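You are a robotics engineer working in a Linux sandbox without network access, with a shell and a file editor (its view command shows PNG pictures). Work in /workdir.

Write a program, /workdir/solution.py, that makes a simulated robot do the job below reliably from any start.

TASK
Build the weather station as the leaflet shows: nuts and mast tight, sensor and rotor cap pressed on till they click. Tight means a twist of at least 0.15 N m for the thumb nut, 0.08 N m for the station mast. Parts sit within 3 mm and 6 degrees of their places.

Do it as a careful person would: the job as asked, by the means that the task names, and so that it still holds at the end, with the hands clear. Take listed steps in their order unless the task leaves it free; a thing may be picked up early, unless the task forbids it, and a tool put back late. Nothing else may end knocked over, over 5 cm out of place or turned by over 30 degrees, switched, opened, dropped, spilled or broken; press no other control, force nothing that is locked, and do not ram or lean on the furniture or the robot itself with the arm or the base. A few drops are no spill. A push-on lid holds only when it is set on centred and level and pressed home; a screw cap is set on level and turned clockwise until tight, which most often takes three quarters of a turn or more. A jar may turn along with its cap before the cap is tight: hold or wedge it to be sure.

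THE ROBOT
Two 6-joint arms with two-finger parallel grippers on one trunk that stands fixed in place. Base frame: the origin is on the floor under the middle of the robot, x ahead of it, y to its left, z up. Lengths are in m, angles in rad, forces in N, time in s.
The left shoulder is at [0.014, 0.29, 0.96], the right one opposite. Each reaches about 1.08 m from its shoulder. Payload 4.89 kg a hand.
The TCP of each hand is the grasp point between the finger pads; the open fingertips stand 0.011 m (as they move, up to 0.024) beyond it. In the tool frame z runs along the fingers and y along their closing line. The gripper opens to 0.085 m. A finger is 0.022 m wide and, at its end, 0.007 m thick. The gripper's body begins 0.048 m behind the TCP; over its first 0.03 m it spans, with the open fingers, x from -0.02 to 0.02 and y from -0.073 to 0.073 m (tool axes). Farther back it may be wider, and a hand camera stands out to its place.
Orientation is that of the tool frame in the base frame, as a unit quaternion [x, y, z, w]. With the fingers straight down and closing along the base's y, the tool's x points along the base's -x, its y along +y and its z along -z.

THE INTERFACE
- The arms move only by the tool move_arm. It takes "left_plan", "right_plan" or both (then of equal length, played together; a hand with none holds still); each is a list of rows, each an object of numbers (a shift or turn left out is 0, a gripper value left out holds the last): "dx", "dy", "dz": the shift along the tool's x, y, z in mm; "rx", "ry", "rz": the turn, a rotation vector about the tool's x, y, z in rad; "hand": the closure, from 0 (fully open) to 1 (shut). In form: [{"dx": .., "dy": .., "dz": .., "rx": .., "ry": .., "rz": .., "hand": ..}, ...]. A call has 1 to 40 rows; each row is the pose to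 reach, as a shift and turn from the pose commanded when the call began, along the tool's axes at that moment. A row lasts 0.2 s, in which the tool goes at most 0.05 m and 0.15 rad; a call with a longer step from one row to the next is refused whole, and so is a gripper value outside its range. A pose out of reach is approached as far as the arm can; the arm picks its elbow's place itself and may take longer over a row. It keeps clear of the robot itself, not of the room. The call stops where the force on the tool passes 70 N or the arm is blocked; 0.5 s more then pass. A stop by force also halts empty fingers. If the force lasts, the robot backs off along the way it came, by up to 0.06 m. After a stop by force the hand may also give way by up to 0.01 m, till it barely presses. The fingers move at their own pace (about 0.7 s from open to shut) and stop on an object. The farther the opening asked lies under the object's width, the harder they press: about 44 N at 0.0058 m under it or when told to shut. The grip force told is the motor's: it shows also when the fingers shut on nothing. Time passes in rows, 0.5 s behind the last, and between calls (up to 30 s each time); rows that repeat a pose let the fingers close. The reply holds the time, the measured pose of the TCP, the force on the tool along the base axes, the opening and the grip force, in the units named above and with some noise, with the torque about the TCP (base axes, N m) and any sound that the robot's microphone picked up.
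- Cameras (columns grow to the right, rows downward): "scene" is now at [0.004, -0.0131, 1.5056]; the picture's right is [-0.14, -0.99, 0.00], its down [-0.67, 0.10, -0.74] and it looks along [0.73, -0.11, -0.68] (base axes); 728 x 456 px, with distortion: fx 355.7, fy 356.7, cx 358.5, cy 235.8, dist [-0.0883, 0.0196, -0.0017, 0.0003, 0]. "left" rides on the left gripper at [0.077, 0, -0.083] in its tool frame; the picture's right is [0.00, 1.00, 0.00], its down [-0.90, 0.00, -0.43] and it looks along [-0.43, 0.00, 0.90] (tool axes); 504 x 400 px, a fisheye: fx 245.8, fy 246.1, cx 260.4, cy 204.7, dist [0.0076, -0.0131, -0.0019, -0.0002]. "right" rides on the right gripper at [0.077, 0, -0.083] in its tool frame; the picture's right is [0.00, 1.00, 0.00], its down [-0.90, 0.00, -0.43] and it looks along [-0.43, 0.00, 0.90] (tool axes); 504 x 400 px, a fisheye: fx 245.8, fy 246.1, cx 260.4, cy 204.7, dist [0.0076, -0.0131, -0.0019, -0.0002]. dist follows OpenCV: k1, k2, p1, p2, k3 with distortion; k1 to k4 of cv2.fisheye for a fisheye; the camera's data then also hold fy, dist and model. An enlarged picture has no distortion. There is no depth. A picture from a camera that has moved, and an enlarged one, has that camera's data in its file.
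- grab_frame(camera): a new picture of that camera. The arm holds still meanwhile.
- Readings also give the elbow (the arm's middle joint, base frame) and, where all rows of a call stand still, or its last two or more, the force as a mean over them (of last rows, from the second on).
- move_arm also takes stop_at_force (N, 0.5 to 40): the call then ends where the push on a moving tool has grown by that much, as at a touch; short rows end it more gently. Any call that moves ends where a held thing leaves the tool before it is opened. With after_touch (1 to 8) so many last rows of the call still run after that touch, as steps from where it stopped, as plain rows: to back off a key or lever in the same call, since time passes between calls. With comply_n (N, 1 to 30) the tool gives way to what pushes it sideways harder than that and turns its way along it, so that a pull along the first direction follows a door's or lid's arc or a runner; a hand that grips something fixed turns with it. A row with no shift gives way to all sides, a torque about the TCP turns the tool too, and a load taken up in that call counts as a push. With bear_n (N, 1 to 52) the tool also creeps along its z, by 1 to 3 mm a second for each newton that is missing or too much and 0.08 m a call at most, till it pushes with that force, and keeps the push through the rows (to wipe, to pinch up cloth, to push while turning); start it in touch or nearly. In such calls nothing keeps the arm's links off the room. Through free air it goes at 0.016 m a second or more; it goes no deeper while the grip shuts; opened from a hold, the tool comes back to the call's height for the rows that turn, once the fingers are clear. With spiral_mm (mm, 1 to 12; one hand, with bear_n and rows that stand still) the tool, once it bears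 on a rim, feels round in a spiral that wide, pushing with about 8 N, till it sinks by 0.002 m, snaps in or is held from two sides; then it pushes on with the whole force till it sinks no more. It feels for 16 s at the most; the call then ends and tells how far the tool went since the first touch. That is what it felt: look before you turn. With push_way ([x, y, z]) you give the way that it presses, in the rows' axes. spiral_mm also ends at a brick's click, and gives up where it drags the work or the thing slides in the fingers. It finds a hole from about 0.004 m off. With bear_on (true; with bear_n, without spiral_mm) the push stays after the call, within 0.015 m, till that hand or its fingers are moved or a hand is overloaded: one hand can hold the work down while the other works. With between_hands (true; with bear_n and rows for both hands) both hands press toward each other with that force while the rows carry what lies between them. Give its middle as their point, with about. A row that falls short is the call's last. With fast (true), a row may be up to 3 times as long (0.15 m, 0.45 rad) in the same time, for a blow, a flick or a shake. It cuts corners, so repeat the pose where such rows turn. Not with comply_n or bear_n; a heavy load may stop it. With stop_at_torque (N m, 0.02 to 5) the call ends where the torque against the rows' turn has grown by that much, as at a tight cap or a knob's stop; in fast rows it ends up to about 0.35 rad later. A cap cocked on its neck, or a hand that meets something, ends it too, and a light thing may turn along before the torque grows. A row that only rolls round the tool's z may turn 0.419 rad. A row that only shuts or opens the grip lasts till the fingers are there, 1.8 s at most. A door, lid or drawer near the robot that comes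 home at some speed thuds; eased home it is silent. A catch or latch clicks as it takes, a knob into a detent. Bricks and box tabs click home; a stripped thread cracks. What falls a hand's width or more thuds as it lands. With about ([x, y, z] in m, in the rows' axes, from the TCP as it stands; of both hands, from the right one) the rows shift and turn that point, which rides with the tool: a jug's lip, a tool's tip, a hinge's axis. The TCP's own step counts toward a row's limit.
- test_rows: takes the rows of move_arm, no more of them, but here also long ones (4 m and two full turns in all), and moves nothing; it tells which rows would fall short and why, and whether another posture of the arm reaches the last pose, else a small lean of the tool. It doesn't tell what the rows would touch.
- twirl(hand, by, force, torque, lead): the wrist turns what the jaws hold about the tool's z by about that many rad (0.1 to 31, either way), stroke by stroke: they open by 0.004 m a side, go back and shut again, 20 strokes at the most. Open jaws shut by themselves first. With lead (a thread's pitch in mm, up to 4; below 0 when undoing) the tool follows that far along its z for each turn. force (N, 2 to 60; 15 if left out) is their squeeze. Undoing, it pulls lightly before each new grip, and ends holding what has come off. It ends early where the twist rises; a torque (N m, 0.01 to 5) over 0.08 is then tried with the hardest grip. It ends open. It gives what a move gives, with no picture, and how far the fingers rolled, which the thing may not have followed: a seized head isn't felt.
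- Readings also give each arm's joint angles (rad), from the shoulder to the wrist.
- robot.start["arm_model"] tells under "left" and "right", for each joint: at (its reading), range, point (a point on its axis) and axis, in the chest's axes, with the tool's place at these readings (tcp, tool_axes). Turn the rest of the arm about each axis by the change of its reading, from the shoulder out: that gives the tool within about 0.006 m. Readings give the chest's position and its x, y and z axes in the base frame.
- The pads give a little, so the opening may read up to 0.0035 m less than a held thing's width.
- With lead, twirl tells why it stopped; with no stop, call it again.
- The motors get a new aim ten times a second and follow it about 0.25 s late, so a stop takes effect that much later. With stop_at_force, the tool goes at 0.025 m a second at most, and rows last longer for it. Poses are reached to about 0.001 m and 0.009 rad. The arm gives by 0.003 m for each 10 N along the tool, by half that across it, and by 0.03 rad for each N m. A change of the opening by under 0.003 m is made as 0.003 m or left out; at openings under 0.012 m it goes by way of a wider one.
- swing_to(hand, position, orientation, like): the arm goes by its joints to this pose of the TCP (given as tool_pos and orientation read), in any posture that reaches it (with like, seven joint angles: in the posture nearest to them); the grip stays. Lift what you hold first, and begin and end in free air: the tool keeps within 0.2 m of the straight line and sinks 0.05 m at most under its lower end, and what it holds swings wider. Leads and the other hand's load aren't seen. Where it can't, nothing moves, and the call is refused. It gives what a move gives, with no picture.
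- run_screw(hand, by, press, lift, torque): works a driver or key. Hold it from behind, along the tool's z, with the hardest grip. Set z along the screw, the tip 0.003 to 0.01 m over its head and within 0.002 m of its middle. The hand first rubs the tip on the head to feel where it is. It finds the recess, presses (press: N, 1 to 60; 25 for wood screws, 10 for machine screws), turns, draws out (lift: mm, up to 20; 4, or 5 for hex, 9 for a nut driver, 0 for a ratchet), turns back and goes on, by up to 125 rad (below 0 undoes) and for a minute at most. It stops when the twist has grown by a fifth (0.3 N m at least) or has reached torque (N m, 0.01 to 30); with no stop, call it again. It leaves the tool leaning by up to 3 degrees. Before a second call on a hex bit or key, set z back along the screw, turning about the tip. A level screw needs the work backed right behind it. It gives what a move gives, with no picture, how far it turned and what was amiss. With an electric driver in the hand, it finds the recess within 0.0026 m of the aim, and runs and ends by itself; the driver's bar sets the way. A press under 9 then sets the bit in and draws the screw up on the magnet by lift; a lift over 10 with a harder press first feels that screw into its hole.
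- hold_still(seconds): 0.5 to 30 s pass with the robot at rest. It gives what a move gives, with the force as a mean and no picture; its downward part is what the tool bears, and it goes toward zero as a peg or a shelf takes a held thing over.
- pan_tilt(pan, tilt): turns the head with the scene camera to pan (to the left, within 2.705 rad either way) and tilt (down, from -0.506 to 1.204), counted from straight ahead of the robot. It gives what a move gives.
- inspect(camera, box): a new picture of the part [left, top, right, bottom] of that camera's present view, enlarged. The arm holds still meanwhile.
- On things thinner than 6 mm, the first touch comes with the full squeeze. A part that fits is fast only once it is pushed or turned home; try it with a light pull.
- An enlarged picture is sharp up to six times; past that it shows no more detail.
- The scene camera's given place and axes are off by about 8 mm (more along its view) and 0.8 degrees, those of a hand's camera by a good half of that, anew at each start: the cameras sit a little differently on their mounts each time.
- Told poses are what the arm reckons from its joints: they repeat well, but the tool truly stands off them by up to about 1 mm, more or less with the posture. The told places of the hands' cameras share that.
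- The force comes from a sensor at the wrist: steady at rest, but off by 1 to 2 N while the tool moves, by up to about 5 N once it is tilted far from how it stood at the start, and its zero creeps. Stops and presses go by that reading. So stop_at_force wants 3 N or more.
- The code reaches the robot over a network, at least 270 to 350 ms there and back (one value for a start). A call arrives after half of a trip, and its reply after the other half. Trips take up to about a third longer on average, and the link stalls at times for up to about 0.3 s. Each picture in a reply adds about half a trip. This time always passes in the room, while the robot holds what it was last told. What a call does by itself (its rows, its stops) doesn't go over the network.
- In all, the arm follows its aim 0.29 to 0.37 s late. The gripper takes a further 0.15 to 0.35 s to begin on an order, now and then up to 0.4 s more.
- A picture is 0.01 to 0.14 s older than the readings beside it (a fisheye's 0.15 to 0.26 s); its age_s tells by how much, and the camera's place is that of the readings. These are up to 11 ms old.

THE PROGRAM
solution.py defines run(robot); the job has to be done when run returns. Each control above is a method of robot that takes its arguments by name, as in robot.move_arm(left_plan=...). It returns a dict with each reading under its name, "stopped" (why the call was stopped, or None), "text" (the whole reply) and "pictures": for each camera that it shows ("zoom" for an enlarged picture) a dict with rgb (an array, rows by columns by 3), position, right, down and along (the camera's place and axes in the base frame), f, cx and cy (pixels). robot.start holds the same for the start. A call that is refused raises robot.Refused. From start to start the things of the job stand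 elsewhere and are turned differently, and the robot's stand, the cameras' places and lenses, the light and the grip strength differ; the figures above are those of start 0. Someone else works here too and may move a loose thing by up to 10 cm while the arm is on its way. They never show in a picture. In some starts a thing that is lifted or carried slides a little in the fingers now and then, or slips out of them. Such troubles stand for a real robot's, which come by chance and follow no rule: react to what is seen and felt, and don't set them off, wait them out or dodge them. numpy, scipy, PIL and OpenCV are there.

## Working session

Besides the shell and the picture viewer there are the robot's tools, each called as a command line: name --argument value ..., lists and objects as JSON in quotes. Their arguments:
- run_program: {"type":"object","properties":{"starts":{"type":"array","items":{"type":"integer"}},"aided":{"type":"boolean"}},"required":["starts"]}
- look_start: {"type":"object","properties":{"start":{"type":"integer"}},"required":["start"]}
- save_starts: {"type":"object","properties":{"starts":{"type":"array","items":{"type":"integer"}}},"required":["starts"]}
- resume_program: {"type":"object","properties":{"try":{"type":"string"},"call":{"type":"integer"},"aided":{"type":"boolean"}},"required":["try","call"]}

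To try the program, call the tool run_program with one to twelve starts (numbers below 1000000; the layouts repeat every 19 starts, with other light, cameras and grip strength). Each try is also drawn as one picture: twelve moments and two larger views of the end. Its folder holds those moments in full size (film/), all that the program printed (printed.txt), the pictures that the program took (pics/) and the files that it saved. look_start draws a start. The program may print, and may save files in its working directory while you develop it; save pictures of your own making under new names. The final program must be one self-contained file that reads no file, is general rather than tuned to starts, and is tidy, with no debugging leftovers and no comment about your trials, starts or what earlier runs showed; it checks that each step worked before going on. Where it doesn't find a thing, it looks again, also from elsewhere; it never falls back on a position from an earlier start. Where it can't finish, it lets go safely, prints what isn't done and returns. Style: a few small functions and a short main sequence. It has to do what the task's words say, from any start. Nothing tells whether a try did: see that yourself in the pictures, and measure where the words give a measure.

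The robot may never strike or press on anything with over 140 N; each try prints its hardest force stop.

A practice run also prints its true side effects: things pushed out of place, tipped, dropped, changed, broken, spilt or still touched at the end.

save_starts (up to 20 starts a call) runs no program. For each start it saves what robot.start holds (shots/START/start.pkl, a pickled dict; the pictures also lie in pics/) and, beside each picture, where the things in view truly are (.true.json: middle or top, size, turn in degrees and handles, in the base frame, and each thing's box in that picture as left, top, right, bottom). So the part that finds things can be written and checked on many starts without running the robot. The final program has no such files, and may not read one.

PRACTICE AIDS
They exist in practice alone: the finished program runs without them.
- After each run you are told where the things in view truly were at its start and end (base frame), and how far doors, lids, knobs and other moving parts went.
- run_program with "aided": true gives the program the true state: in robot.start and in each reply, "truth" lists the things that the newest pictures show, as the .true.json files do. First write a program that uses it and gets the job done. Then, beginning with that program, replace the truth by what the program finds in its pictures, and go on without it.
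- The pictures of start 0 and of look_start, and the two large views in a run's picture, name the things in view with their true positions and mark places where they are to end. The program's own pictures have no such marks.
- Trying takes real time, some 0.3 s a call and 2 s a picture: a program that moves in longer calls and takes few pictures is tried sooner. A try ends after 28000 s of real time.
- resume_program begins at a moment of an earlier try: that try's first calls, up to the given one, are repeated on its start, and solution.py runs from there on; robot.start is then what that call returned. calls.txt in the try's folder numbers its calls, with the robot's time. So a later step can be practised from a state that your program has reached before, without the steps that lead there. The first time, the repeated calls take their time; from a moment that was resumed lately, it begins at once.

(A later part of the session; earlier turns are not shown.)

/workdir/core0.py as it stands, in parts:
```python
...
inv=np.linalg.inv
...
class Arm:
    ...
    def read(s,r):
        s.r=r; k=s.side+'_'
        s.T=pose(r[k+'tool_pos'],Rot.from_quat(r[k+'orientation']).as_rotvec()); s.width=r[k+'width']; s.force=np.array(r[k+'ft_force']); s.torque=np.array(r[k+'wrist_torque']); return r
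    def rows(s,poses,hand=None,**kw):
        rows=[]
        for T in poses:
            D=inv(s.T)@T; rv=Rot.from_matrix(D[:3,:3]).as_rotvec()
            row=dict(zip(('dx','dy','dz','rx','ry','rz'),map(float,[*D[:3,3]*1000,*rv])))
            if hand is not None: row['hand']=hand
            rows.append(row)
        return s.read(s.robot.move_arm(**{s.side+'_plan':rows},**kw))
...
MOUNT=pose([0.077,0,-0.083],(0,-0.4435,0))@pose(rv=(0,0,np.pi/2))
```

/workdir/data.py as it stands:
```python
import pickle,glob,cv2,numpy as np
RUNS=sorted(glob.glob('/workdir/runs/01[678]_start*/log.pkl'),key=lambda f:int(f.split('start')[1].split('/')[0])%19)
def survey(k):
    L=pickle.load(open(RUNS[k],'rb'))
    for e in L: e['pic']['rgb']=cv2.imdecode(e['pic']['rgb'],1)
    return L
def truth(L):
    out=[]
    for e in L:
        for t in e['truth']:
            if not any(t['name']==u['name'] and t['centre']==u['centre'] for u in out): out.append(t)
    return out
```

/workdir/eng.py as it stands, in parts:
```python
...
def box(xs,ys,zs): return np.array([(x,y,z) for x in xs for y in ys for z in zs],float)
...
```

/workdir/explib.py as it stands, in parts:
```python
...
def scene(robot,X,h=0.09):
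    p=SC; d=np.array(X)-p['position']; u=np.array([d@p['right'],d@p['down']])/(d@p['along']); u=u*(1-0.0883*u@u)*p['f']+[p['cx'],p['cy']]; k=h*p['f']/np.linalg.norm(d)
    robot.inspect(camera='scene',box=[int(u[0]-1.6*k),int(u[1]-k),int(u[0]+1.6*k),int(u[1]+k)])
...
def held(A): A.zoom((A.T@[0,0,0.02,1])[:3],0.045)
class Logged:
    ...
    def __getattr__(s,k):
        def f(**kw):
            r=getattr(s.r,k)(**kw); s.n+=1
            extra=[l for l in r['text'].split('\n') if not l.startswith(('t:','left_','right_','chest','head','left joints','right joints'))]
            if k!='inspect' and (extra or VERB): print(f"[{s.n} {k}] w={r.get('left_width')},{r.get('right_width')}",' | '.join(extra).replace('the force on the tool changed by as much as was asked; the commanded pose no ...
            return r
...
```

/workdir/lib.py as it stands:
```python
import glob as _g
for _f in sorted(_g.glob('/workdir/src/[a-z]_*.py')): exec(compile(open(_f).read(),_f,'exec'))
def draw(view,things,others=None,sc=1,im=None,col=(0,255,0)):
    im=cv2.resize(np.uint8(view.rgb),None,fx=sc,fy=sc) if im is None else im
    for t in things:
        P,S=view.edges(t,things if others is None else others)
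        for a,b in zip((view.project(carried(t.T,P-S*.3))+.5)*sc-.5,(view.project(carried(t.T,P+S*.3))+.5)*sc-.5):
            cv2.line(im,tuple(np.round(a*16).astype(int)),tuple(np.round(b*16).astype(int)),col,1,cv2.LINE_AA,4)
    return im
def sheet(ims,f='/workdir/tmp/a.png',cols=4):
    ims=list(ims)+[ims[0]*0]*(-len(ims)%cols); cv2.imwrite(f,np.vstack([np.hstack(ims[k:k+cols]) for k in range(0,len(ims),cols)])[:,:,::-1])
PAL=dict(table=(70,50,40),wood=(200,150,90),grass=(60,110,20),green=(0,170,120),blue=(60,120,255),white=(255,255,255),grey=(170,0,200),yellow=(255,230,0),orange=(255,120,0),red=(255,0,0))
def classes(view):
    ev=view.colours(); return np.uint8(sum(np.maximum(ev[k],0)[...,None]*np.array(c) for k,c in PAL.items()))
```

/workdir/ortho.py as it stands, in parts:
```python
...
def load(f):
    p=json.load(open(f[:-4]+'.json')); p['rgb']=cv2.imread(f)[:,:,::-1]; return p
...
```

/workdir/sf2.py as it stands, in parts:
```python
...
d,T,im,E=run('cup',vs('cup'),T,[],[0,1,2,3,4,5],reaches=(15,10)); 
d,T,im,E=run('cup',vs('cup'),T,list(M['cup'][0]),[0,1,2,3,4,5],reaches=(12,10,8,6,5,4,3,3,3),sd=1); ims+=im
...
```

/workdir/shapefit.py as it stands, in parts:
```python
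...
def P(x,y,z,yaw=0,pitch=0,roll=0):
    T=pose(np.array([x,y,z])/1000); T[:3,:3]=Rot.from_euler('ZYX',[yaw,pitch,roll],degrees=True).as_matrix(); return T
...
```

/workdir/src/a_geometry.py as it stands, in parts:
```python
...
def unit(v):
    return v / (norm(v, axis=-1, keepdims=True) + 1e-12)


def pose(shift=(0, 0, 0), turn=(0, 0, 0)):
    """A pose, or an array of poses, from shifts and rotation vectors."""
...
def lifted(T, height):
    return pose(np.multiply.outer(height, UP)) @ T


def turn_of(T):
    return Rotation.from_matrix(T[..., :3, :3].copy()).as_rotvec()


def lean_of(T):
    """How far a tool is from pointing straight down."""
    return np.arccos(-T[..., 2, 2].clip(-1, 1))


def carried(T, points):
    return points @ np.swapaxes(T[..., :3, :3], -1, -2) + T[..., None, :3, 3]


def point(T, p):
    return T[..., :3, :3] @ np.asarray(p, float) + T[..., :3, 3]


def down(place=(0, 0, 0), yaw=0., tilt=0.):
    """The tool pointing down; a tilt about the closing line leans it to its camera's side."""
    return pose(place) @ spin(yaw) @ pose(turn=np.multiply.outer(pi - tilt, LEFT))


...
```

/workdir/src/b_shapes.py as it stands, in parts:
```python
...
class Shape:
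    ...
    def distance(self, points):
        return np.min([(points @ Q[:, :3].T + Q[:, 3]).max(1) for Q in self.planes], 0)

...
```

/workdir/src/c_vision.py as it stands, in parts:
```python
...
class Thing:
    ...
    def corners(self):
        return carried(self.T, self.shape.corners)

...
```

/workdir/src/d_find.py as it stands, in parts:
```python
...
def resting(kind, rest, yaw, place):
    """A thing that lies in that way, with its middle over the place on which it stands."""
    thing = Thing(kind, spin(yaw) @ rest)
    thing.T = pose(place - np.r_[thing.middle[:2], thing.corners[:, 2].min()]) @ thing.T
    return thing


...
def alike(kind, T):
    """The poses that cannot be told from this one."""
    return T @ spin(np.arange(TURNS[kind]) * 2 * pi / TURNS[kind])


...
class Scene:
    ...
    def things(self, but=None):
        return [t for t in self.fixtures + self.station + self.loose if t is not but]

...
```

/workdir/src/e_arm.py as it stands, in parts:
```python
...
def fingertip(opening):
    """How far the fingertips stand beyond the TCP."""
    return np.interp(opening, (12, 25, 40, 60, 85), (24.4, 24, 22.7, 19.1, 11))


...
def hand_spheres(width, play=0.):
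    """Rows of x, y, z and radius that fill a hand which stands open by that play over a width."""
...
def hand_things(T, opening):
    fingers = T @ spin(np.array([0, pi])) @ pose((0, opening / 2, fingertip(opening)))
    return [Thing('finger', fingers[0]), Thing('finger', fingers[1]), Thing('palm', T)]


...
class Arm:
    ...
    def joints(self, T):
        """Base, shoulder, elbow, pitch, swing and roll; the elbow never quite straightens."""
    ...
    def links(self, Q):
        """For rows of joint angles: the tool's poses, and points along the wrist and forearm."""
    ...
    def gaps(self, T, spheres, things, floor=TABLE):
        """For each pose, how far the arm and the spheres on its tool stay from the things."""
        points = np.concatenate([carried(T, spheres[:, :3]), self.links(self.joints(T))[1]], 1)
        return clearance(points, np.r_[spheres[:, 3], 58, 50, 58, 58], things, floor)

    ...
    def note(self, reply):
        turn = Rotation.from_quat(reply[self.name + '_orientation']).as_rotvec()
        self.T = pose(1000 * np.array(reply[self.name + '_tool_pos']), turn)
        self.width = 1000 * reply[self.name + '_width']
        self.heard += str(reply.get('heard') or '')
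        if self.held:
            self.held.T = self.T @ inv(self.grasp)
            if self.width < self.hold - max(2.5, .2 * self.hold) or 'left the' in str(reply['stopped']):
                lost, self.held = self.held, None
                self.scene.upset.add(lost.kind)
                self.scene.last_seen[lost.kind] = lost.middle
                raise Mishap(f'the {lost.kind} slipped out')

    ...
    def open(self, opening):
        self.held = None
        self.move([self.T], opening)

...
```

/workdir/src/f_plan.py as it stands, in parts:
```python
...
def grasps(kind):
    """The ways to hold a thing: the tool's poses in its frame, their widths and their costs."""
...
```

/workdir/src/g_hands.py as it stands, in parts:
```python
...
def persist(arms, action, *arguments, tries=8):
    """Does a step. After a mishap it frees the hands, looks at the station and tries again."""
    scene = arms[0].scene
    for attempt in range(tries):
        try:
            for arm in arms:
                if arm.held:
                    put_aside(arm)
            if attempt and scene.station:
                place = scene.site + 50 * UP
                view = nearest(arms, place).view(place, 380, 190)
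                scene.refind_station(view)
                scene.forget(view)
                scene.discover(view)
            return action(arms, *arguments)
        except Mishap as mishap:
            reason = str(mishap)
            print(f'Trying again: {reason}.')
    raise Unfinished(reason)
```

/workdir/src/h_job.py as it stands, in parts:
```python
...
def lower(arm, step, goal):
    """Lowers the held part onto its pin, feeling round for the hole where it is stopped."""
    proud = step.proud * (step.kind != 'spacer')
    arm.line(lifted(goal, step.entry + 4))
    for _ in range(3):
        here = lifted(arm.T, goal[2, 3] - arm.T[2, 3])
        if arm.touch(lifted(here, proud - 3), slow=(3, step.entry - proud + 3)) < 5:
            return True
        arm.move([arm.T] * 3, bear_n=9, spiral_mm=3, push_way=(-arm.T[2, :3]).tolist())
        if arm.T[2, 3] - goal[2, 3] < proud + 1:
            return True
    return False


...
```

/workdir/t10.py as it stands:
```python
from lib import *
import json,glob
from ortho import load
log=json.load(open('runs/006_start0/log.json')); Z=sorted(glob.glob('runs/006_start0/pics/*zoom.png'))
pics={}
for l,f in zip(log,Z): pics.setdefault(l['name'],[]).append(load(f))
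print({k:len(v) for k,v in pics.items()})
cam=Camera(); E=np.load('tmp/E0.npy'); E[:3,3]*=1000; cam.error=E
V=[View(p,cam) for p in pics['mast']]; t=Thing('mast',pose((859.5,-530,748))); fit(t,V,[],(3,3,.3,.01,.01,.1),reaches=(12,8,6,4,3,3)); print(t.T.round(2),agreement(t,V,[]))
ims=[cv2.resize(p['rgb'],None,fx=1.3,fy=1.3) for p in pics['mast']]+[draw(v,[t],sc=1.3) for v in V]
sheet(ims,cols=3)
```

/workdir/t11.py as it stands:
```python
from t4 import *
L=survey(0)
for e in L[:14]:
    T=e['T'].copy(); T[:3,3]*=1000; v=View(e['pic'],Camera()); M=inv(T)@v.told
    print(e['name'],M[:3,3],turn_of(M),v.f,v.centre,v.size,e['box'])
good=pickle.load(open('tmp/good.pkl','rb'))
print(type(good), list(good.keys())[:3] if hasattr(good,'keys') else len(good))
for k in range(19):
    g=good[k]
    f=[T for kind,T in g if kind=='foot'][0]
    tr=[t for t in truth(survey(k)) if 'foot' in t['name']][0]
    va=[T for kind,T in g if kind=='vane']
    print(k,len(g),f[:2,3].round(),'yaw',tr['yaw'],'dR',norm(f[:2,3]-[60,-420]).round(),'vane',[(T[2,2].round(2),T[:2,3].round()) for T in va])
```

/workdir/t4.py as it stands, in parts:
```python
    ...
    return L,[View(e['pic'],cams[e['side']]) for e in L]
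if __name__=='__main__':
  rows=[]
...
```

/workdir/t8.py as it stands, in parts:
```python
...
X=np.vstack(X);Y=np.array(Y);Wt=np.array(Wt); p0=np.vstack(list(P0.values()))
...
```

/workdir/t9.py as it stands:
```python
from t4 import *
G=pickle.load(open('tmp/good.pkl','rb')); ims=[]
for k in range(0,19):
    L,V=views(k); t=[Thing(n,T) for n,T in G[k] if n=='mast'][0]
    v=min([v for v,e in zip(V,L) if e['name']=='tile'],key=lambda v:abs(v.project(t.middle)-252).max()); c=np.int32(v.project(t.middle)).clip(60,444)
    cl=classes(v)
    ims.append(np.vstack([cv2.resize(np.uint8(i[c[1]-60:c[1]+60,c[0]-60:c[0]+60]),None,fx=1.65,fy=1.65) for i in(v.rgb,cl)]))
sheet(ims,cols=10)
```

View /workdir/start0/pics/000_scene.png

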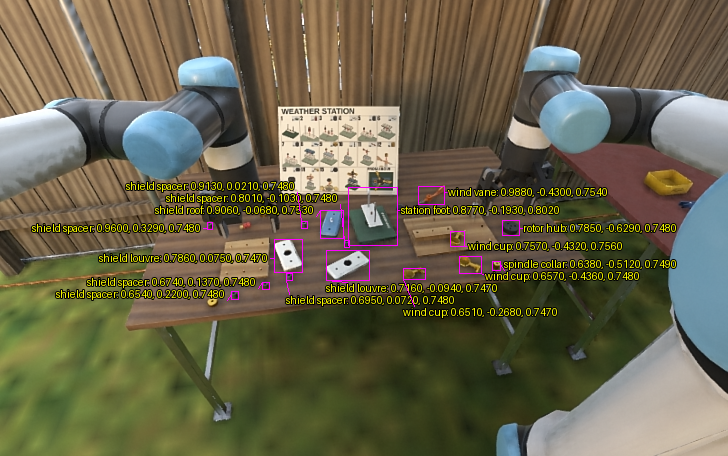

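```bash
cd /workdir && python3 -c "
from lib import *
from data import *
L=survey(0)
for e in L[:12:2]:
    p=e['pic']; print(e['name'],p['rgb'].shape,{k:v for k,v in p.items() if k not in('rgb',)}, np.median(p['rgb'][100:-100,100:-100],(0,1)))
import pickle
G=pickle.load(open('tmp/things.pkl','rb'))
for k,g in (G.items() if isinstance(G,dict) else enumerate(G)):
    c=collections.Counter(x[0] for x in g); print(k,{a:c[a]-b for a,b in KIT.items() if c[a]!=b}, [a for a in FIXTURES if c[a]!=1])
G=pickle.load(open('tmp/good.pkl','rb'))
for k,g in (G.items() if isinstance(G,dict) else enumerate(G)):
    c=collections.Counter(x[0] for x in g); print(k,{a:c[a]-b for a,b in KIT.items() if c[a]!=b}, [a for a in FIXTURES if c[a]!=1])
" | cut -c1-420; head -12 runs/015_start19/calls.txt | cut -c1-200; cat t6.py
```

```text
wide (504, 504, 3) {'position': array([ 0.6848, -0.4954,  1.2744]), 'right': array([ 0.029 ,  0.9996, -0.    ]), 'down': array([ 0.7985, -0.0231,  0.6015]), 'along': array([ 0.6013, -0.0175, -0.7988]), 'f': 385.0, 'cx': 251.6, 'cy': 447.5, 'age_s': 0.153} [96. 79. 62.]
tile (504, 504, 3) {'position': array([ 0.7973, -0.2114,  1.126 ]), 'right': array([-0.0775,  0.997 ,  0.004 ]), 'down': array([0.7975, 0.0595, 0.6003]), 'along': array([ 0.5983,  0.0497, -0.7998]), 'f': 565.3, 'cx': 254.7, 'cy': 424.7, 'age_s': 0.166} [81. 75. 63.]
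tile (504, 504, 3) {'position': array([ 0.7001, -0.4605,  1.1599]), 'right': array([1.590e-02, 9.999e-01, 3.000e-04]), 'down': array([ 0.9706, -0.0154,  0.2404]), 'along': array([ 0.2403, -0.0036, -0.9707]), 'f': 570.1, 'cx': 253.2, 'cy': 422.8, 'age_s': 0.184} [94. 76. 57.]
tile (504, 504, 3) {'position': array([ 0.7962, -0.7049,  1.1263]), 'right': array([ 9.650e-02,  9.953e-01, -4.000e-04]), 'down': array([ 0.7897, -0.0763,  0.6088]), 'along': array([ 0.606 , -0.0591, -0.7933]), 'f': 563.9, 'cx': 248.3, 'cy': 427.5, 'age_s': 0.155} [86. 71. 58.]
cal (504, 504, 3) {'position': array([ 0.9298, -0.1207,  1.087 ]), 'right': array([ 0.8066, -0.5911,  0.0049]), 'down': array([-0.5344, -0.7255,  0.4337]), 'along': array([-0.2528, -0.3524, -0.901 ]), 'f': 834.1, 'cx': 253.4, 'cy': 387.3, 'age_s': 0.182} [74. 87. 74.]
cal (504, 504, 3) {'position': array([ 0.8222, -0.2632,  1.0873]), 'right': array([-0.783 ,  0.622 ,  0.0067]), 'down': array([0.563 , 0.7042, 0.4326]), 'along': array([ 0.2644,  0.3426, -0.9016]), 'f': 833.4, 'cx': 257.2, 'cy': 387.4, 'age_s': 0.158} [77. 90. 76.]
0 {} []
1 {} []
2 {} []
3 {} []
4 {} []
5 {'mast': -1} []
6 {} []
7 {'spacer': 3} []
8 {} []
9 {} []
10 {} []
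11 {} []
12 {} []
13 {'spacer': 1} []
14 {} []
15 {} []
16 {} []
17 {'mast': -1} []
18 {'mast': -1} []
0 {'spacer': -1} []
1 {'spacer': -1} []
2 {} []
3 {'spacer': -2} []
4 {'spacer': -1} []
5 {} []
6 {'spacer': -1} []
7 {} []
8 {} []
9 {} []
10 {} []
11 {} []
12 {} []
13 {} []
14 {} []
15 {'spacer': -2} []
16 {'spacer': -2} []
17 {} []
18 {'spacer': -1} []
1 4.9 s move_arm
2 6.3 s move_arm
3 8.1 s move_arm
4 9.3 s move_arm
5 10.6 s move_arm
6 12.4 s move_arm
7 14.2 s move_arm
8 16.0 s move_arm
9 17.7 s move_arm
10 22.7 s move_arm
11 25.5 s move_arm
12 26.7 s move_arm
from t4 import *
import lib,time,sys,collections
N=KIT
out={}
for k in map(int,sys.argv[1:] or range(19)):
    L,V=views(k); W=[v for v,e in zip(V,L) if e['name']=='wide']; Tl=[v for v,e in zip(V,L) if e['name']=='tile']
    t0=time.time(); sc=Scene(); sc.chart(W+Tl); t1=time.time()
    for c in ['green','blue','white']:
        for v in W: sc.discover(v,[c])
    for v in Tl: sc.discover(v)
    things=sc.things()
    c=collections.Counter(t.kind for t in things)
    m=[point(inv(things[1].T),t.T[:3,3]).round() for t in things if t.kind=='mast']
    print(k,f'{t1-t0:.1f} {time.time()-t1:.1f}s',[int(np.degrees(turn_of(t.T)[2])) for t in things[:2]],m,{n:c[n]-N[n] for n in N if c[n]!=N[n]},' '.join(f"{t.kind}({t.T[0,3]:.0f},{t.T[1,3]:.0f} up{t.T[2,2]:.1f} c{t.credit:.2f})" for t in things[3:] if t.credit<.75 or (t.T[2,2]<.9 and t.kind not in('cup','sensor'))),flush=True)
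    out[k]=[(t.kind,t.T) for t in things]
    if sys.argv[1:]: sheet([draw(v,things) for v in Tl+W[:2]])
if not sys.argv[1:]: pickle.dump(out,open('tmp/things.pkl','wb'))
```

```bash
cd /workdir && df -h . | tail -1; du -sh runs; ls runs/015_start19/pics | head -8; ls runs/015_start19/pics | wc -l; ls runs/017_start20/ runs/017_start20/pics | head -20; cat runs/015_start19/printed.txt | cut -c1-300 | head -30; grep -n "inspect" runs/017_start20/calls.txt | head -3; sed -n '/def zoom/,/^$/p' core0.py
```

```text
/dev/vda        252G  2.2G   79G   3% /
653M	runs
476_zoom.json
476_zoom.png
477_zoom.json
477_zoom.png
479_zoom.json
479_zoom.png
482_zoom.json
482_zoom.png
26
runs/017_start20/:
calls.txt
film
film.png
log.pkl
pics
printed.txt
solution.py

runs/017_start20/pics:
000_left.json
000_left.png
000_right.json
000_right.png
000_scene.json
000_scene.png
004_zoom.json
004_zoom.png
006_zoom.json
006_zoom.png
[1 move_arm] w=0.0405,0.0315 the right tool went since the first touch: [-0.0014, -0.0009, -0.003]
spiral [-1.5 -0.  10.2] [1.  3.3 5.8] [-0.15  0.16 -0.04] 0.0315 1069.1
press [-1.6 -1.  -3.2] [-0.3  2.8  3.1] [-0.08  0.19 -0.18] 0.0289 1072.6
[7 move_arm] w=0.0405,0.0445 heard: thud
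[ 1.38942301e-01  5.96005828e-01  5.48718089e-01 -1.69608299e-17
 -1.21284492e-16 -1.70973863e+00]
block 0.0 [ 0.5  0.2 -0.7] [-0.0003  0.0003 -0.0005]
down [0.5 2.1 5.8] [-0.0003  0.0004 -0.0009]
turn [0.5 2.3 5. ] [-0.07  0.16 -0.01]
turn [-1.3  1.2  3.3] [-0.05  0.11  0.01]
held 0.0256 [ 0.9  0.6 -1.2] [0.1 0.1 0.6]
[41 move_arm] w=0.0405,0.0256 stopped in row 5 (right hand): force
cap [-0.5 -0.1 -1.2] [-0.5  0.8 -0.6] 0.0256
[42 move_arm] w=0.0405,0.0256 the right tool went since the first touch: [-0.0004, -0.0002, -0.0053] | stopped in row 3 (right hand): it sank and bears again, or is held from two sides; the commanded pose is now the measured one
cap [-1.1 -0.4 -6.5] [0.4 0.8 0.9] 0.0256
[44 move_arm] w=0.0405,0.0256 heard: snap
cap [-1.1 -0.4 -7.7] [-2.6  0.4 15.4] 0.0256
cap [-1.1 -0.3 -7.9] [-0.6  0.3 24.6] 0.0256
cap [ -0.4  -0.2 -16. ] [-1.8  0.1 31.2] 0.0249
3:3 5.4 s inspect
5:5 8.7 s inspect
7:7 11.2 s inspect
    def zoom(s,X,rad):
        C=s.T@MOUNT; d=(inv(C)@np.r_[X,1])[:3]
        th=np.arctan2(np.hypot(d[0],d[1]),d[2]); uv=np.array([260.4,204.7])+246*th*unit(d[:2]); h=max(246*rad/np.linalg.norm(d),33)
        box=[int(max(0,uv[0]-1.26*h)),int(max(0,uv[1]-h)),int(min(504,uv[0]+1.26*h)),int(min(400,uv[1]+h))]
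        return s.robot.inspect(camera=s.side,box=box)['pictures']['zoom']
MOUNT=pose([0.077,0,-0.083],(0,-0.4435,0))@pose(rv=(0,0,np.pi/2))
```

```bash
cd /workdir && mkdir -p old && mv calib0.py col.py eng.py g.py models.py orth2.py ortho.py sf2.py t1.py t2.py t3.py t5.py t7.py t8.py t9.py t10.py t11.py old/ 2>/dev/null; head -20 t4.py; cat > dev.py <<'EOF'


# ================= development footer (never part of the final program)
import pickle as _pickle, time as _time, traceback as _tb
class _D: log=None; n=0; t=0.; views=0; depth=0; arms=None; scene=None; hook=None
def _say(*a):
    print(f'{_D.n:4d} {_D.t:6.1f} {_time.process_time():5.1f} '+'  '*_D.depth+' '.join(map(str,a)),file=_D.log,flush=True)
def _s(x):
    if isinstance(x,Thing): return f'{x.kind}({x.T[0,3]:.1f},{x.T[1,3]:.1f},{x.T[2,3]-740:.1f} up{x.T[2,2]:.2f}'+(f' c{x.credit:.2f})' if hasattr(x,'credit') else ')')
    if isinstance(x,Arm): return x.name
    if isinstance(x,View): return f'v{getattr(x,"n","?")}'
    if isinstance(x,Step): return f'{x.kind}#{[s is x for s in STEPS].index(True)+1}'
    if isinstance(x,Options): return f'{x.arm.name}:{x.possible.sum()}'
    if isinstance(x,np.ndarray):
        if x.shape==(4,4): return f'[{x[0,3]:.1f},{x[1,3]:.1f},{x[2,3]-740:.1f} lean{lean_of(x):.2f}]'
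        return str(x.round(1).tolist()) if x.size<7 else f'arr{x.shape}'
    if isinstance(x,(list,tuple)):
        if x and isinstance(x[0],Arm) and len(x)==2 and isinstance(x[1],Arm): return ''
        return '('+' '.join(map(_s,x[:8]))+')'
    if isinstance(x,(float,np.floating)): return f'{x:.2f}'
    if isinstance(x,(Scene,dict)): return ''
    return getattr(x,'__name__',None) or str(x)
def _trace(owner,name,enter=True):
    f=owner[name] if isinstance(owner,dict) else getattr(owner,name)
    @functools.wraps(f)
    def g(*a,**k):
        head=name+' '+' '.join(map(_s,a))
        if enter: _say('>',head)
        if _D.hook: _D.hook(name,a,k)
        _D.depth+=enter
        try: r=f(*a,**k)
        except (Mishap,Unfinished) as e:
            _D.depth-=enter; _say('!',name,repr(e)); raise
        _D.depth-=enter
        if r is not None or not enter: _say('<' if enter else '=',name if enter else head,'->',_s(r))
        return r
    if isinstance(owner,dict): owner[name]=g
    else: setattr(owner,name,g)
for _n in 'survey calibrate stand_foot mount bring find examine take relay hand_over set_down put_aside lower press_home screw_down tighten check_grasp'.split():
    if _n in globals(): _trace(globals(),_n)
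for _n in 'is_seated plan_site plan_relay plan_handover best_pair'.split():
    if _n in globals(): _trace(globals(),_n,False)
for _k,_v in FINISH.items(): FINISH[_k]=[globals()[_f.__name__] for _f in _v]
_trace(Arm,'touch',False)
_settle=settle
def settle(thing,views,others,*a,**k):
    T=thing.T; m=thing.middle; r=_settle(thing,views,others,*a,**k)
    _say('  settle',_s(thing),_s(views),'moved',_s(thing.middle-m),'turn',(turn_of(thing.T@inv(T))*100).round(1).tolist(),f'share {r:.2f}')
    if _D.hook: _D.hook('settled',(thing,views,others,T),{})
    return r
def _changes(name):
    f=getattr(Scene,name)
    def g(self,*a,**k):
        old=list(self.loose); r=f(self,*a,**k)
        d=['+'+_s(t) for t in self.loose if t not in old]+['-'+_s(t) for t in old if t not in self.loose]
        if d: _say(' ',name,' '.join(d))
        if _D.hook: _D.hook(name,(self,*a),k)
        return r
    setattr(Scene,name,g)
for _n in ('discover','forget','locate'): _changes(_n)
_look=Arm.look
def _look2(self,*a,**k):
    v=_look(self,*a,**k); v.n=_D.n; return v
Arm.look=_look2
_init=Arm.__init__
def _init2(self,*a):
    _init(self,*a); _D.arms=((_D.arms or [])+[self])[-2:]; _D.scene=self.scene
Arm.__init__=_init2
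class _Recorder:
    def __init__(s,robot,rec):
        s.r,s.start,s.Refused,s.rec=robot,robot.start,robot.Refused,rec
        if rec: _pickle.dump(('start',{},robot.start),rec); rec.flush()
    def __getattr__(s,k):
        def f(**kw):
            try: r=getattr(s.r,k)(**kw)
            except s.Refused as e:
                _say('REFUSED',k,e)
                if s.rec: _pickle.dump((k,kw,str(e)),s.rec); s.rec.flush()
                raise
            _D.n+=1; _D.t=r['t']
            if s.rec:
                q=dict(r); q['pictures']={c:{**p,'rgb':cv2.imencode('.png',p['rgb'])[1]} for c,p in (r.get('pictures') or {}).items()}
                _pickle.dump((k,kw,q),s.rec); s.rec.flush()
            extra=[l for l in r['text'].split('\n') if l and not l.startswith(('t:','left_','right_','chest','head','left joints','right joints'))]
            side='left' if 'left_plan' in kw or kw.get('hand')=='left' else 'right'
            opts={a:b for a,b in kw.items() if not a.endswith('plan') and a!='push_way'}
            if k!='inspect' and (extra or opts):
                _say(f'  [{k} {side} {opts}] z={r[side+"_tool_pos"][2]*1000-740:.1f} w={r[side+"_width"]*1000:.1f} F={r[side+"_ft_force"]}',' | '.join(extra).replace("the force on the tool changed by as much as was asked; the commanded pose now lies on the row's line, as far along as the tool got",'force')[:400])
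            return r
        return f
_run=run
def run(robot,log='log.txt',rec='rec.pkl'):
    _D.log=open(log,'w'); _D.n=_D.depth=0
    try: _run(_Recorder(robot,rec and open(rec,'wb')))
    except Exception:
        _say(_tb.format_exc()); print(_tb.format_exc()[-600:])
    _say('END',' '.join(map(_s,_D.scene.station))); print(f'calls {_D.n} t {_D.t:.0f} cpu {_time.process_time():.0f}')
EOF
cat > mock.py <<'EOF'
import sys,pickle,time,io
from lib import *
exec(compile(open('/workdir/dev.py').read(),'/workdir/dev.py','exec'))
def world(k):
    g=pickle.load(open('/workdir/tmp/good.pkl','rb'))[k]; h=pickle.load(open('/workdir/tmp/things.pkl','rb'))[k]
    W=[Thing(a,T) for a,T in g]
    for a,T in h:
        if a=='spacer' and sum(t.kind==a for t in W)<6 and all(norm(t.T[:3,3]-T[:3,3])>15 for t in W): W.append(Thing(a,T))
    return W
BASE=np.array([90.,76,61])
def rgb_of(c):
    c=dict(steel='white',sky='white',dim='grey').get(c,c); a,b,l=COLOURS[c][0]
    return (BASE+4)*np.exp(np.array([a+l,l,b+l]))-4
LIGHT=unit(np.array([.3,.4,1]))
def render(C,f,c,size,things,rng):
    w,h=size; u,v=np.meshgrid(np.arange(w),np.arange(h)); D=np.float32(np.dstack([(u-c[0])/f,(v-c[1])/f,np.ones((h,w))])@C[:3,:3].T); E=C[:3,3]
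    depth=(TABLE-E[2])/np.minimum(D[...,2],-1e-3); P=E+D*depth[...,None]
    on=(P[...,0]>545)&(P[...,0]<1200)&(P[...,1]>-850)&(P[...,1]<450)
    im=np.where(on[...,None],BASE*(1+.04*np.sin(P[...,0]/3))[...,None],rgb_of('grass')).astype(np.float32)
    for t in things:
        B=inv(t.T); e=point(B,E)
        for j,(V,Q,col) in enumerate(zip(t.shape.solids,t.shape.planes,t.shape.colours)):
            L=carried(inv(C)@t.T,V)
            if L[:,2].max()<5: continue
            px=c+f*L[:,:2]/np.maximum(L[:,2:],5); a=np.clip(px.min(0)-1,0,size).astype(int); b=np.clip(px.max(0)+2,0,size).astype(int)
            if (b-a).min()<1: continue
            sl=np.s_[a[1]:b[1],a[0]:b[0]]; d=np.float32(D[sl]@B[:3,:3].T)
            st=np.float32(Q[:,:3]@e+Q[:,3]); rate=d@np.float32(Q[:,:3].T)+1e-9; s=-st/rate
            en=np.where(rate<0,s,-1e9); k=en.argmax(2); en=en.max(2); lv=np.where(rate>0,s,1e9).min(2)
            hit=(en<lv)&(en>0)&(en<depth[sl])
            if not hit.any(): continue
            N=Q[k[hit],:3]; X=e+d[hit]*en[hit][:,None]
            shade=.62+.42*np.clip(N@t.T[:3,:3].T@LIGHT,-.2,1)
            colr=rgb_of(col)*shade[:,None]*(.8 if col in('steel','dim') else 1)*(.6 if t.kind in('finger','palm') else 1)
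            for Ln in t.shape.lines:
                m=Ln.mean(0); n=unit(np.cross(Ln[1]-Ln[0],Ln[2]-Ln[1])); ins=abs((X-m)@n)<.2
                if ins.any():
                    out=np.cross(np.roll(Ln,-1,0)-Ln,n); ins[ins]=((X[ins][:,None]-Ln)*out).sum(2).max(1)<0; colr[ins]*=.45 if t.kind!='cup' else .75
            if t.kind=='foot' and j==0: colr[(abs(X[:,0])<45)&(abs(X[:,1]+44)<6)&(X[:,0]%6<2.5)&(X[:,2]>13)]=200
            im[sl][hit]=colr; depth[sl][hit]=en[hit]
    return np.uint8(np.clip(cv2.GaussianBlur(im,(0,0),.7)+rng.normal(0,2,im.shape),0,255))
class Mock:
    class Refused(Exception): pass
    def __init__(s,k,slip=0,someone=0):
        s.rng=np.random.default_rng(k); s.W=world(k%19); s.t=0; s.slip=slip; s.someone=someone; s.station=[]; s.notes=[]
        s.T=dict(left=down((550,105,1055)),right=down((537,-407,1049))); s.w=dict(left=85.,right=85.); s.held=dict(left=None,right=None)
        s.E={a:pose(s.rng.normal(0,2.5,3),s.rng.normal(0,.005,3)) for a in s.T}
        lens=dict(f=246.,cx=260.4,cy=204.7,rgb=np.zeros((400,504,3),np.uint8)); s.start=s.reply(); s.start['pictures']=dict(left=lens,right=lens)
        s.arm={a:object.__new__(Arm) for a in s.T}
        for a,A in s.arm.items(): A.side=1 if a=='left' else -1; A.base=np.array([60.,420*A.side,960])
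        s.foot=next(t for t in s.W if t.kind=='foot')
    def note(s,*a): _say('MOCK',*a); s.notes.append(' '.join(map(str,a)))
    def reply(s,stopped=None,heard=None,pictures={}):
        s.t+=.9; r=dict(t=s.t,stopped=stopped,heard=heard,pictures=pictures,text='\n'.join(x for x in(stopped,heard) if x))
        for a in s.T: r.update({a+'_tool_pos':(s.T[a][:3,3]/1000).round(4).tolist(),a+'_orientation':Rotation.from_matrix(s.T[a][:3,:3]).as_quat().round(3).tolist(),a+'_width':round(s.w[a]/1000,4),a+'_ft_force':[0,0,0]})
        return r
    def inspect(s,camera,box):
        l,t,r,b=box
        if r-l<8 or b-t<8: raise s.Refused('bad box')
        a=(np.array([[l,t],[r,t],[l,b],[r,b],[(l+r)/2,t],[(l+r)/2,b],[l,(t+b)/2],[r,(t+b)/2]])-(260.4,204.7))/246; th=norm(a,axis=1,keepdims=True); q=unit(a)*np.tan(th)
        lo,hi=q.min(0),q.max(0); f=504/(hi-lo).max(); size=np.round((hi-lo)*f).astype(int); C=s.T[camera]@MOUNT
        hands=[x for a in s.T for x in hand_things(s.T[a],s.w[a])[:2+(a!=camera)]]
        rgb=render(C@s.E[camera],f,-lo*f,size,s.W+hands,s.rng)
        return s.reply(pictures=dict(zoom=dict(rgb=rgb,f=f,cx=-lo[0]*f,cy=-lo[1]*f,position=C[:3,3]/1000,right=C[:3,0],down=C[:3,1],along=C[:3,2])))
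    def seats(s,t):
        for st in STEPS:
            host=next((x for x in [s.foot]+s.station if x.kind==st.host),None)
            if st.kind==t.kind and host and not any(x is not t and x.kind==t.kind and norm(x.T[:3,3]-(host.T@st.offset)[:3,3])<9 for x in s.station): yield st,host.T@st.offset
    def floor(s,t):
        "how far the thing can sink"
        near=[(norm(t.T[:2,3]-S[:2,3]),st,S) for st,S in s.seats(t) if norm(t.T[:2,3]-S[:2,3])<8 and t.T[2,2]>.97]
        if near:
            d,st,S=min(near,key=lambda e:e[2][2,3]); h=t.T[2,3]-S[2,3]
            if h>-4: return (h-st.entry if d>.9 and h>st.entry-2 else h-st.proud*(t.kind!='spacer')),st,S
        return t.corners[:,2].min()-TABLE,None,None
    def fingers(s,a,w):
        T=s.T[a]; heard=None
        if s.held[a]:
            if w>s.w[a]+1:
                t=s.held[a][0]; s.held[a]=None; s.w[a]=w
                if not any(h and h[0] is t for h in s.held.values()):
                    d,st,S=s.floor(t); t.T=lifted(t.T,-d)
                    if st:
                        if t not in s.station: s.station.append(t); s.note('seated',t.kind,'off',norm(t.T[:2,3]-S[:2,3]).round(2),'drop',round(d,1))
                        t.T=min(alike(t.kind,S),key=lambda X:norm(X-t.T)); t.T=lifted(t.T,st.proud*(t.kind!='spacer'))
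                    elif abs(d)>3: s.note('DROP',t.kind,round(d,1))
            return
        s.t+=abs(w-s.w[a])/120
        if w<s.w[a]:
            tip=fingertip(20); pad=box(np.arange(-11,11.1,1),np.arange(-s.w[a]/2,s.w[a]/2,.25),np.arange(-14,24.1,1.5))
            for t in sorted(s.W,key=lambda t:t.distance(point(T,(0,0,18))[None])[0])[:1]:
                ins=pad[t.distance(carried(T,pad))<0]; ins=ins[ins[:,2]<fingertip(np.ptp(ins[:,1]))] if len(ins) else ins
                if len(ins) and np.ptp(ins[:,1])>w:
                    mid=(ins[:,1].max()+ins[:,1].min())/2
                    if abs(mid)>1.5: s.note('grip off centre',t.kind,round(mid,1))
                    if t not in s.station: t.T=pose(-mid*T[:3,1])@t.T
                    s.w[a]=np.ptp(ins[:,1])-.3; s.held[a]=t,inv(T)@t.T; return
        s.w[a]=w
    def move_arm(s,left_plan=None,right_plan=None,stop_at_force=None,bear_n=None,spiral_mm=None,push_way=None,stop_at_torque=None):
        a='left' if left_plan else 'right'; rows=left_plan or right_plan; T0=s.T[a]; last=np.eye(4); A=s.arm[a]
        if not 1<=len(rows)<=40: raise s.Refused('rows')
        Ds=[pose([r[k] for k in('dx','dy','dz')],[r[k] for k in('rx','ry','rz')]) for r in rows]
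        for D in Ds:
            if norm((inv(last)@D)[:3,3])>50 or norm(turn_of(inv(last)@D))>.15: s.note('STEP TOO LONG',norm((inv(last)@D)[:3,3]),norm(turn_of(inv(last)@D))); raise s.Refused('step too long')
            last=D
        if 'hand' in rows[0]: s.fingers(a,85*(1-rows[0]['hand']))
        if stop_at_torque: s.t+=3; return s.reply('the torque grew')
        if bear_n and not spiral_mm: s.t+=2; s.station[-1].T=lifted(s.station[-1].T,-1.4); return s.reply(heard='snap')
        if spiral_mm and s.held[a]:
            t=s.held[a][0]; d,st,S=s.floor(t); s.t+=8; s.note('spiral',t.kind,st and norm(t.T[:2,3]-S[:2,3]).round(2))
            if st and norm(t.T[:2,3]-S[:2,3])<3: s.T[a]=pose(np.r_[S[:2,3]-t.T[:2,3],-4])@s.T[a]; t.T=s.T[a]@s.held[a][1]
            return s.reply('sank')
        hit=set()
        for D in Ds:
            T=T0@D; step=norm(T[:3,3]-s.T[a][:3,3]); s.t+=max(.2,step/25 if stop_at_force else 0); h=s.held[a]; sinking=T[2,3]<s.T[a][2,3]-.1
            err=norm(A.links(A.joints(T[None]))[0][0]-T)
            if err>1: hit.add(f'unreachable')
            s.T[a]=T
            if h:
                if h[0] in s.station and step>.5 and not sinking and T[2,3]-T0[2,3]>5: s.station.remove(h[0])
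                h[0].T=T@h[1]; d=s.floor(h[0])[0]
                if d<-.3 and sinking:
                    s.T[a]=lifted(T,-d); h[0].T=s.T[a]@h[1]
                    if not stop_at_force: s.note('RAMMED',h[0].kind,round(d,1))
                    return s.reply('force')
                if s.slip and not stop_at_force and d>30 and h[0].kind!='foot' and s.rng.random()<s.slip:
                    t=h[0]; s.held[a]=None; s.w[a]=0
                    for _ in range(50):
                        t.T=resting(t.kind,RESTS[t.kind][s.rng.integers(len(RESTS[t.kind]))],s.rng.random()*6.3,np.r_[T[:2,3]+s.rng.normal(0,50,2),TABLE]).T
                        if t.T[0,3]>600 and min(o.distance(t.corners).min() for o in s.W if o is not t)>2: break
                    s.note('slip',_s(t)); return s.reply('the held thing left the tool','thud')
            sp=hand_spheres(s.w[a]); others=[t for t in s.W if not(h and t is h[0])]+hand_things(s.T[b:='left' if a=='right' else 'right'],s.w[b])
            if not h and stop_at_force and s.w[a]<1 and s.station and T[2,3]-24.4<s.station[-1].corners[:,2].max(): return s.reply('force')
            if A.gaps(T[None],sp,others)[0]<-.5: hit|={'hand hits '+t.kind for t in others if A.gaps(T[None],sp,[t],0)[0]<-.5} or {'hand hits table'}
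            if h and not stop_at_force: hit|={f'{h[0].kind} hits '+t.kind for t in others if norm(t.middle-h[0].middle)<t.shape.radius+h[0].shape.radius and t.kind!='finger' and t.distance(carried(h[0].T,h[0].shape.points[::5])).min()<-1.5}
        if hit: s.note('HIT',hit)
        return s.reply()
    def twirl(s,hand,by,lead,torque,**k):
        s.t+=100; s.w[hand]=dict(nut=32,mast=14)[s.station[-1].kind]; t=s.station[-1]; d={'nut':5.4,'mast':4}[t.kind]; t.T=lifted(t.T,-d); s.T[hand]=lifted(s.T[hand],-d)
        return s.reply('the twist at the wrist rose to the torque asked for')
if __name__=='__main__':
    import os
    for k in map(int,sys.argv[1:]):
        m=Mock(k,float(os.environ.get('SLIP',0))); t0=time.process_time(); buf=io.StringIO()
        with contextlib.redirect_stdout(buf): run(m,f'/workdir/tmp/mock{k}.txt',None)
        bad=collections.Counter(n for n in m.notes if not n.startswith(('seated','slip')))
        out=buf.getvalue().split('\n'); out=[f'{l}x{n}' if n>1 else l for l,n in collections.Counter(out).items() if l]
        print(k,f'on:{len(m.station)} cpu {time.process_time()-t0:.0f}',' | '.join(out).replace('Trying again: ','')[-900:],list(bad)[:6],flush=True)
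EOF
export OMP_NUM_THREADS=1 OPENBLAS_NUM_THREADS=1; time timeout 550 python3 mock.py 0; cut -c1-220 tmp/mock0.txt | head -60
```

```text
from lib import *
from data import survey,truth
import pickle
np.set_printoptions(suppress=True,precision=2,linewidth=150)
cal=pickle.load(open('tmp/cal.pkl','rb')); fix=pickle.load(open('tmp/fix.pkl','rb'))
def views(k):
    L=survey(k); cams=dict(left=Camera(),right=Camera())
    for s in cams: cams[s].error=cal[k][s]
    return L,[View(e['pic'],cams[e['side']]) for e in L]
if __name__=='__main__':
  rows=[]
  for z in(8,22):
    acc={}
    for k in(0,1,2,3,5,6,8,10,14,15,16,17):
        L,V=views(k); W=[v for v,e in zip(V,L) if e['name']!='cal']
        for kind,T in fix[k][1:]:
            if T[0,0]<0: T=T@spin(pi)
            t=Thing(kind,T); fit(t,W,[],(9,9,.1,1e-4,1e-4,.1),reaches=(8,6,4,3,3))
            X,Y=np.meshgrid(np.arange(100,-100,-.25),np.arange(140,-140,-.25),indexing='ij'); P=carried(t.T,np.dstack([X,Y,X*0+z]))
            for v in W:
0 on:1 cpu 132 the spacer could not be brought to its seat.x8 | Not finished: the spacer could not be brought to its seat. Not yet put on: spacer, spacer, louvre, spacer, spacer, louvre, spacer, spacer, roof, nut, nut, mast, vane, collar, hub, cup, cup, cup, cap. | calls 786 t 1503 cpu 132 []
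   9   25.0   3.3   discover +foot(882.3,-193.7,-0.1 up1.00 c1.31)
   9   25.0   3.7   discover +roof(910.2,-68.6,-0.0 up1.00 c1.15)
   9   25.0   4.0   discover +louvre(784.3,74.9,0.1 up1.00 c1.03)
   9   25.0   4.1   discover +louvre(721.2,-95.5,0.0 up1.00 c1.07)
  56  129.5  14.3   discover +foot(877.1,-192.7,-0.0 up1.00 c1.34)
  56  129.5  14.7   discover +roof(905.1,-67.0,0.1 up1.00 c1.15)
  56  129.5  14.9   discover +louvre(785.2,75.5,0.0 up1.00 c1.04)
  56  129.5  15.1   discover +louvre(715.2,-93.9,0.1 up1.00 c1.07)
  56  129.5  15.3   discover +hub(784.9,-628.8,-0.0 up1.00 c1.37)
  56  129.5  15.8   discover +vane(981.7,-417.0,-0.2 up1.00 c1.19) +cap(946.5,-303.0,-0.0 up1.00 c1.37) +mast(859.7,-527.5,8.4 up1.00 c1.10)
  56  129.5  16.3   discover +cup(776.2,-451.0,15.0 up0.01 c1.00) +cup(638.6,-456.4,6.2 up0.01 c1.20) +collar(638.9,-511.7,-0.0 up1.00 c1.00)
  56  129.5  16.6   discover +cup(659.1,-294.7,7.1 up-0.02 c1.18) +spacer(800.5,-102.2,0.0 up1.00 c1.16)
  56  129.5  17.1   discover +spacer(696.7,72.4,0.0 up1.00 c1.17) +spacer(674.1,137.4,-0.0 up1.00 c1.15)
  56  129.5  17.5   discover +sensor(945.6,194.6,7.9 up0.00 c1.12) +nut(991.1,154.5,0.0 up1.00 c1.15) +spacer(914.2,21.4,0.0 up1.00 c1.18)
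  56  129.5  17.6   discover +spacer(959.6,329.1,0.1 up1.00 c1.12)
  56  129.5  17.9   discover +nut(637.8,275.3,0.0 up1.00 c1.12) +spacer(654.4,220.3,0.0 up1.00 c1.13)
  61  143.4  19.6   locate +foot(877.0,-192.8,-0.0 up1.00 c1.43) -foot(877.1,-192.7,-0.0 up1.00 c1.34)
  65  150.4  21.1   locate +louvre(715.3,-94.1,0.9 up1.00 c1.26) -louvre(715.2,-93.9,0.1 up1.00 c1.07)
  70  166.9  22.2   [move_arm left {'stop_at_force': 5.0}] z=22.8 w=63.9 F=[0, 0, 0] 
  70  166.9  22.2 = touch left [715.4,-94.3,22.8 lean0.00] -> 0.04
  77  184.9  22.9   [move_arm left {'stop_at_force': 5.0}] z=22.5 w=53.2 F=[0, 0, 0] force
  77  184.9  22.9 = touch left [695.1,345.0,17.9 lean0.02] -> 4.62
  85  203.9  24.5   locate +foot(877.0,-192.8,-0.0 up1.00 c1.43) -foot(877.0,-192.8,-0.0 up1.00 c1.43)
  89  213.4  25.8   [move_arm right {'stop_at_force': 5.0}] z=53.7 w=52.3 F=[0, 0, 0] 
  89  213.4  25.8 = touch right [877.0,-192.8,53.8 lean0.00] -> 0.07
  95  225.0  26.4   [move_arm right {'stop_at_force': 5.0}] z=53.9 w=41.7 F=[0, 0, 0] force
  95  225.0  26.4 = touch right [676.0,-132.0,49.7 lean0.00] -> 4.16
 101  234.4  27.2   locate +foot(675.9,-132.0,0.1 up1.00 c1.45) -foot(675.9,-132.1,0.2 up1.00 c1.43)
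 106  247.7  28.3   locate +sensor(945.9,195.2,6.7 up-0.00 c1.18) -sensor(945.6,194.6,7.9 up0.00 c1.12)
 111  261.5  29.4   [move_arm left {'stop_at_force': 5.0}] z=22.9 w=26.0 F=[0, 0, 0] 
 111  261.5  29.4 = touch left [936.9,225.1,22.8 lean1.05] -> 0.07
 120  284.2  30.8   [move_arm left {'stop_at_force': 5.0}] z=82.5 w=15.2 F=[0, 0, 0] force
 120  284.2  30.8 = touch left [674.5,-115.9,79.2 lean0.53] -> 3.28
 120  284.2  30.8 MOCK seated sensor off 0.38 drop -0.0
 123  288.3  31.1 > press_home  sensor(675.9,-132.1,51.6 up1.00)
 125  294.1  31.3     [move_arm left {'stop_at_force': 5.0}] z=109.0 w=0.0 F=[0, 0, 0] force
 125  294.1  31.3   = touch left [675.9,-132.1,105.0 lean0.00] -> 3.97
 126  297.0  31.3     [move_arm left {'bear_n': 15}] z=109.0 w=0.0 F=[0, 0, 0] snap
 132  314.0  32.4   locate +spacer(800.5,-102.3,0.1 up1.00 c1.34) -spacer(800.5,-102.2,0.0 up1.00 c1.16)
 136  322.0  33.6   locate +roof(905.0,-67.0,-0.0 up1.00 c1.30) -roof(905.1,-67.0,0.1 up1.00 c1.15)
 140  331.7  34.3   [move_arm right {'stop_at_force': 5.0}] z=22.1 w=63.9 F=[0, 0, 0] 
 140  331.7  34.3 = touch right [905.0,-67.0,22.1 lean0.00] -> 0.09
 147  348.4  35.0   [move_arm right {'stop_at_force': 5.0}] z=22.6 w=53.2 F=[0, 0, 0] force
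 147  348.4  35.0 = touch right [919.9,-195.1,18.1 lean0.00] -> 4.49
 153  358.4  35.9   locate +spacer(800.5,-102.2,-0.0 up1.00 c1.33) -spacer(800.5,-102.3,0.1 up1.00 c1.34)
 157  364.4  37.1   locate +roof(920.1,-195.0,0.5 up1.00 c1.30) -roof(920.1,-194.9,0.5 up1.00 c1.30)
 162  376.5  37.7   [move_arm right {'stop_at_force': 5.0}] z=22.5 w=63.9 F=[0, 0, 0] 
 162  376.5  37.7 = touch right [920.1,-195.0,22.5 lean0.00] -> 0.06
 168  386.6  38.2   [move_arm right {'stop_at_force': 5.0}] z=22.4 w=53.0 F=[0, 0, 0] force
 168  386.6  38.2 = touch right [919.9,-195.1,18.0 lean0.00] -> 4.37
 174  396.2  39.2   locate +spacer(800.5,-102.3,-0.1 up1.00 c1.34) -spacer(800.5,-102.2,-0.0 up1.00 c1.33)
 178  403.6  40.4   locate +roof(919.9,-194.9,0.6 up1.00 c1.29) -roof(920.0,-194.9,0.4 up1.00 c1.30)
 182  412.2  41.1   [move_arm right {'stop_at_force': 5.0}] z=22.5 w=63.9 F=[0, 0, 0] 
 182  412.2  41.1 = touch right [919.9,-194.9,22.5 lean0.00] -> 0.03
 188  422.4  41.7   [move_arm right {'stop_at_force': 5.0}] z=22.6 w=53.0 F=[0, 0, 0] force
 188  422.4  41.7 = touch right [920.0,-195.1,18.1 lean0.00] -> 4.46
 194  432.0  42.7   locate +spacer(800.5,-102.3,-0.1 up1.00 c1.34) -spacer(800.5,-102.3,-0.1 up1.00 c1.34)
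 198  439.4  43.8   locate +roof(920.0,-195.0,0.5 up1.00 c1.29) -roof(920.0,-195.0,0.5 up1.00 c1.29)
 202  448.0  44.5   [move_arm right {'stop_at_force': 5.0}] z=22.5 w=63.9 F=[0, 0, 0] 
 202  448.0  44.5 = touch right [920.0,-195.0,22.5 lean0.00] -> 0.06
real	2m11.902s
user	2m9.861s
sys	0m2.381s
```

```bash
cd /workdir && sed -i "s/^from lib import \*$/exec(open('\/workdir\/lib.py').read())/" mock.py && cat > d1.py <<'EOF'
from lib import *
import lib
for k in KIT:
    G,w,c=grasps(k); print(k,len(G),collections.Counter(w))
EOF
python3 d1.py
```

```text
foot 86 Counter({np.float64(42.3): 86})
sensor 168 Counter({np.int64(16): 168})
spacer 27 Counter({np.int64(15): 27})
louvre 1446 Counter({np.float64(53.9): 1446})
roof 1446 Counter({np.float64(53.9): 1446})
nut 168 Counter({np.int64(26): 168})
mast 162 Counter({np.float64(5.6): 119, np.float64(20.0): 43})
vane 980 Counter({np.float64(19.8): 598, np.float64(17.5): 294, np.float64(6.4): 88})
collar 32 Counter({np.float64(17.8): 32})
hub 1344 Counter({np.float64(49.6): 1344})
cup 1450 Counter({np.int64(32): 1180, np.int64(11): 270})
cap 168 Counter({np.float64(25.6): 168})
```

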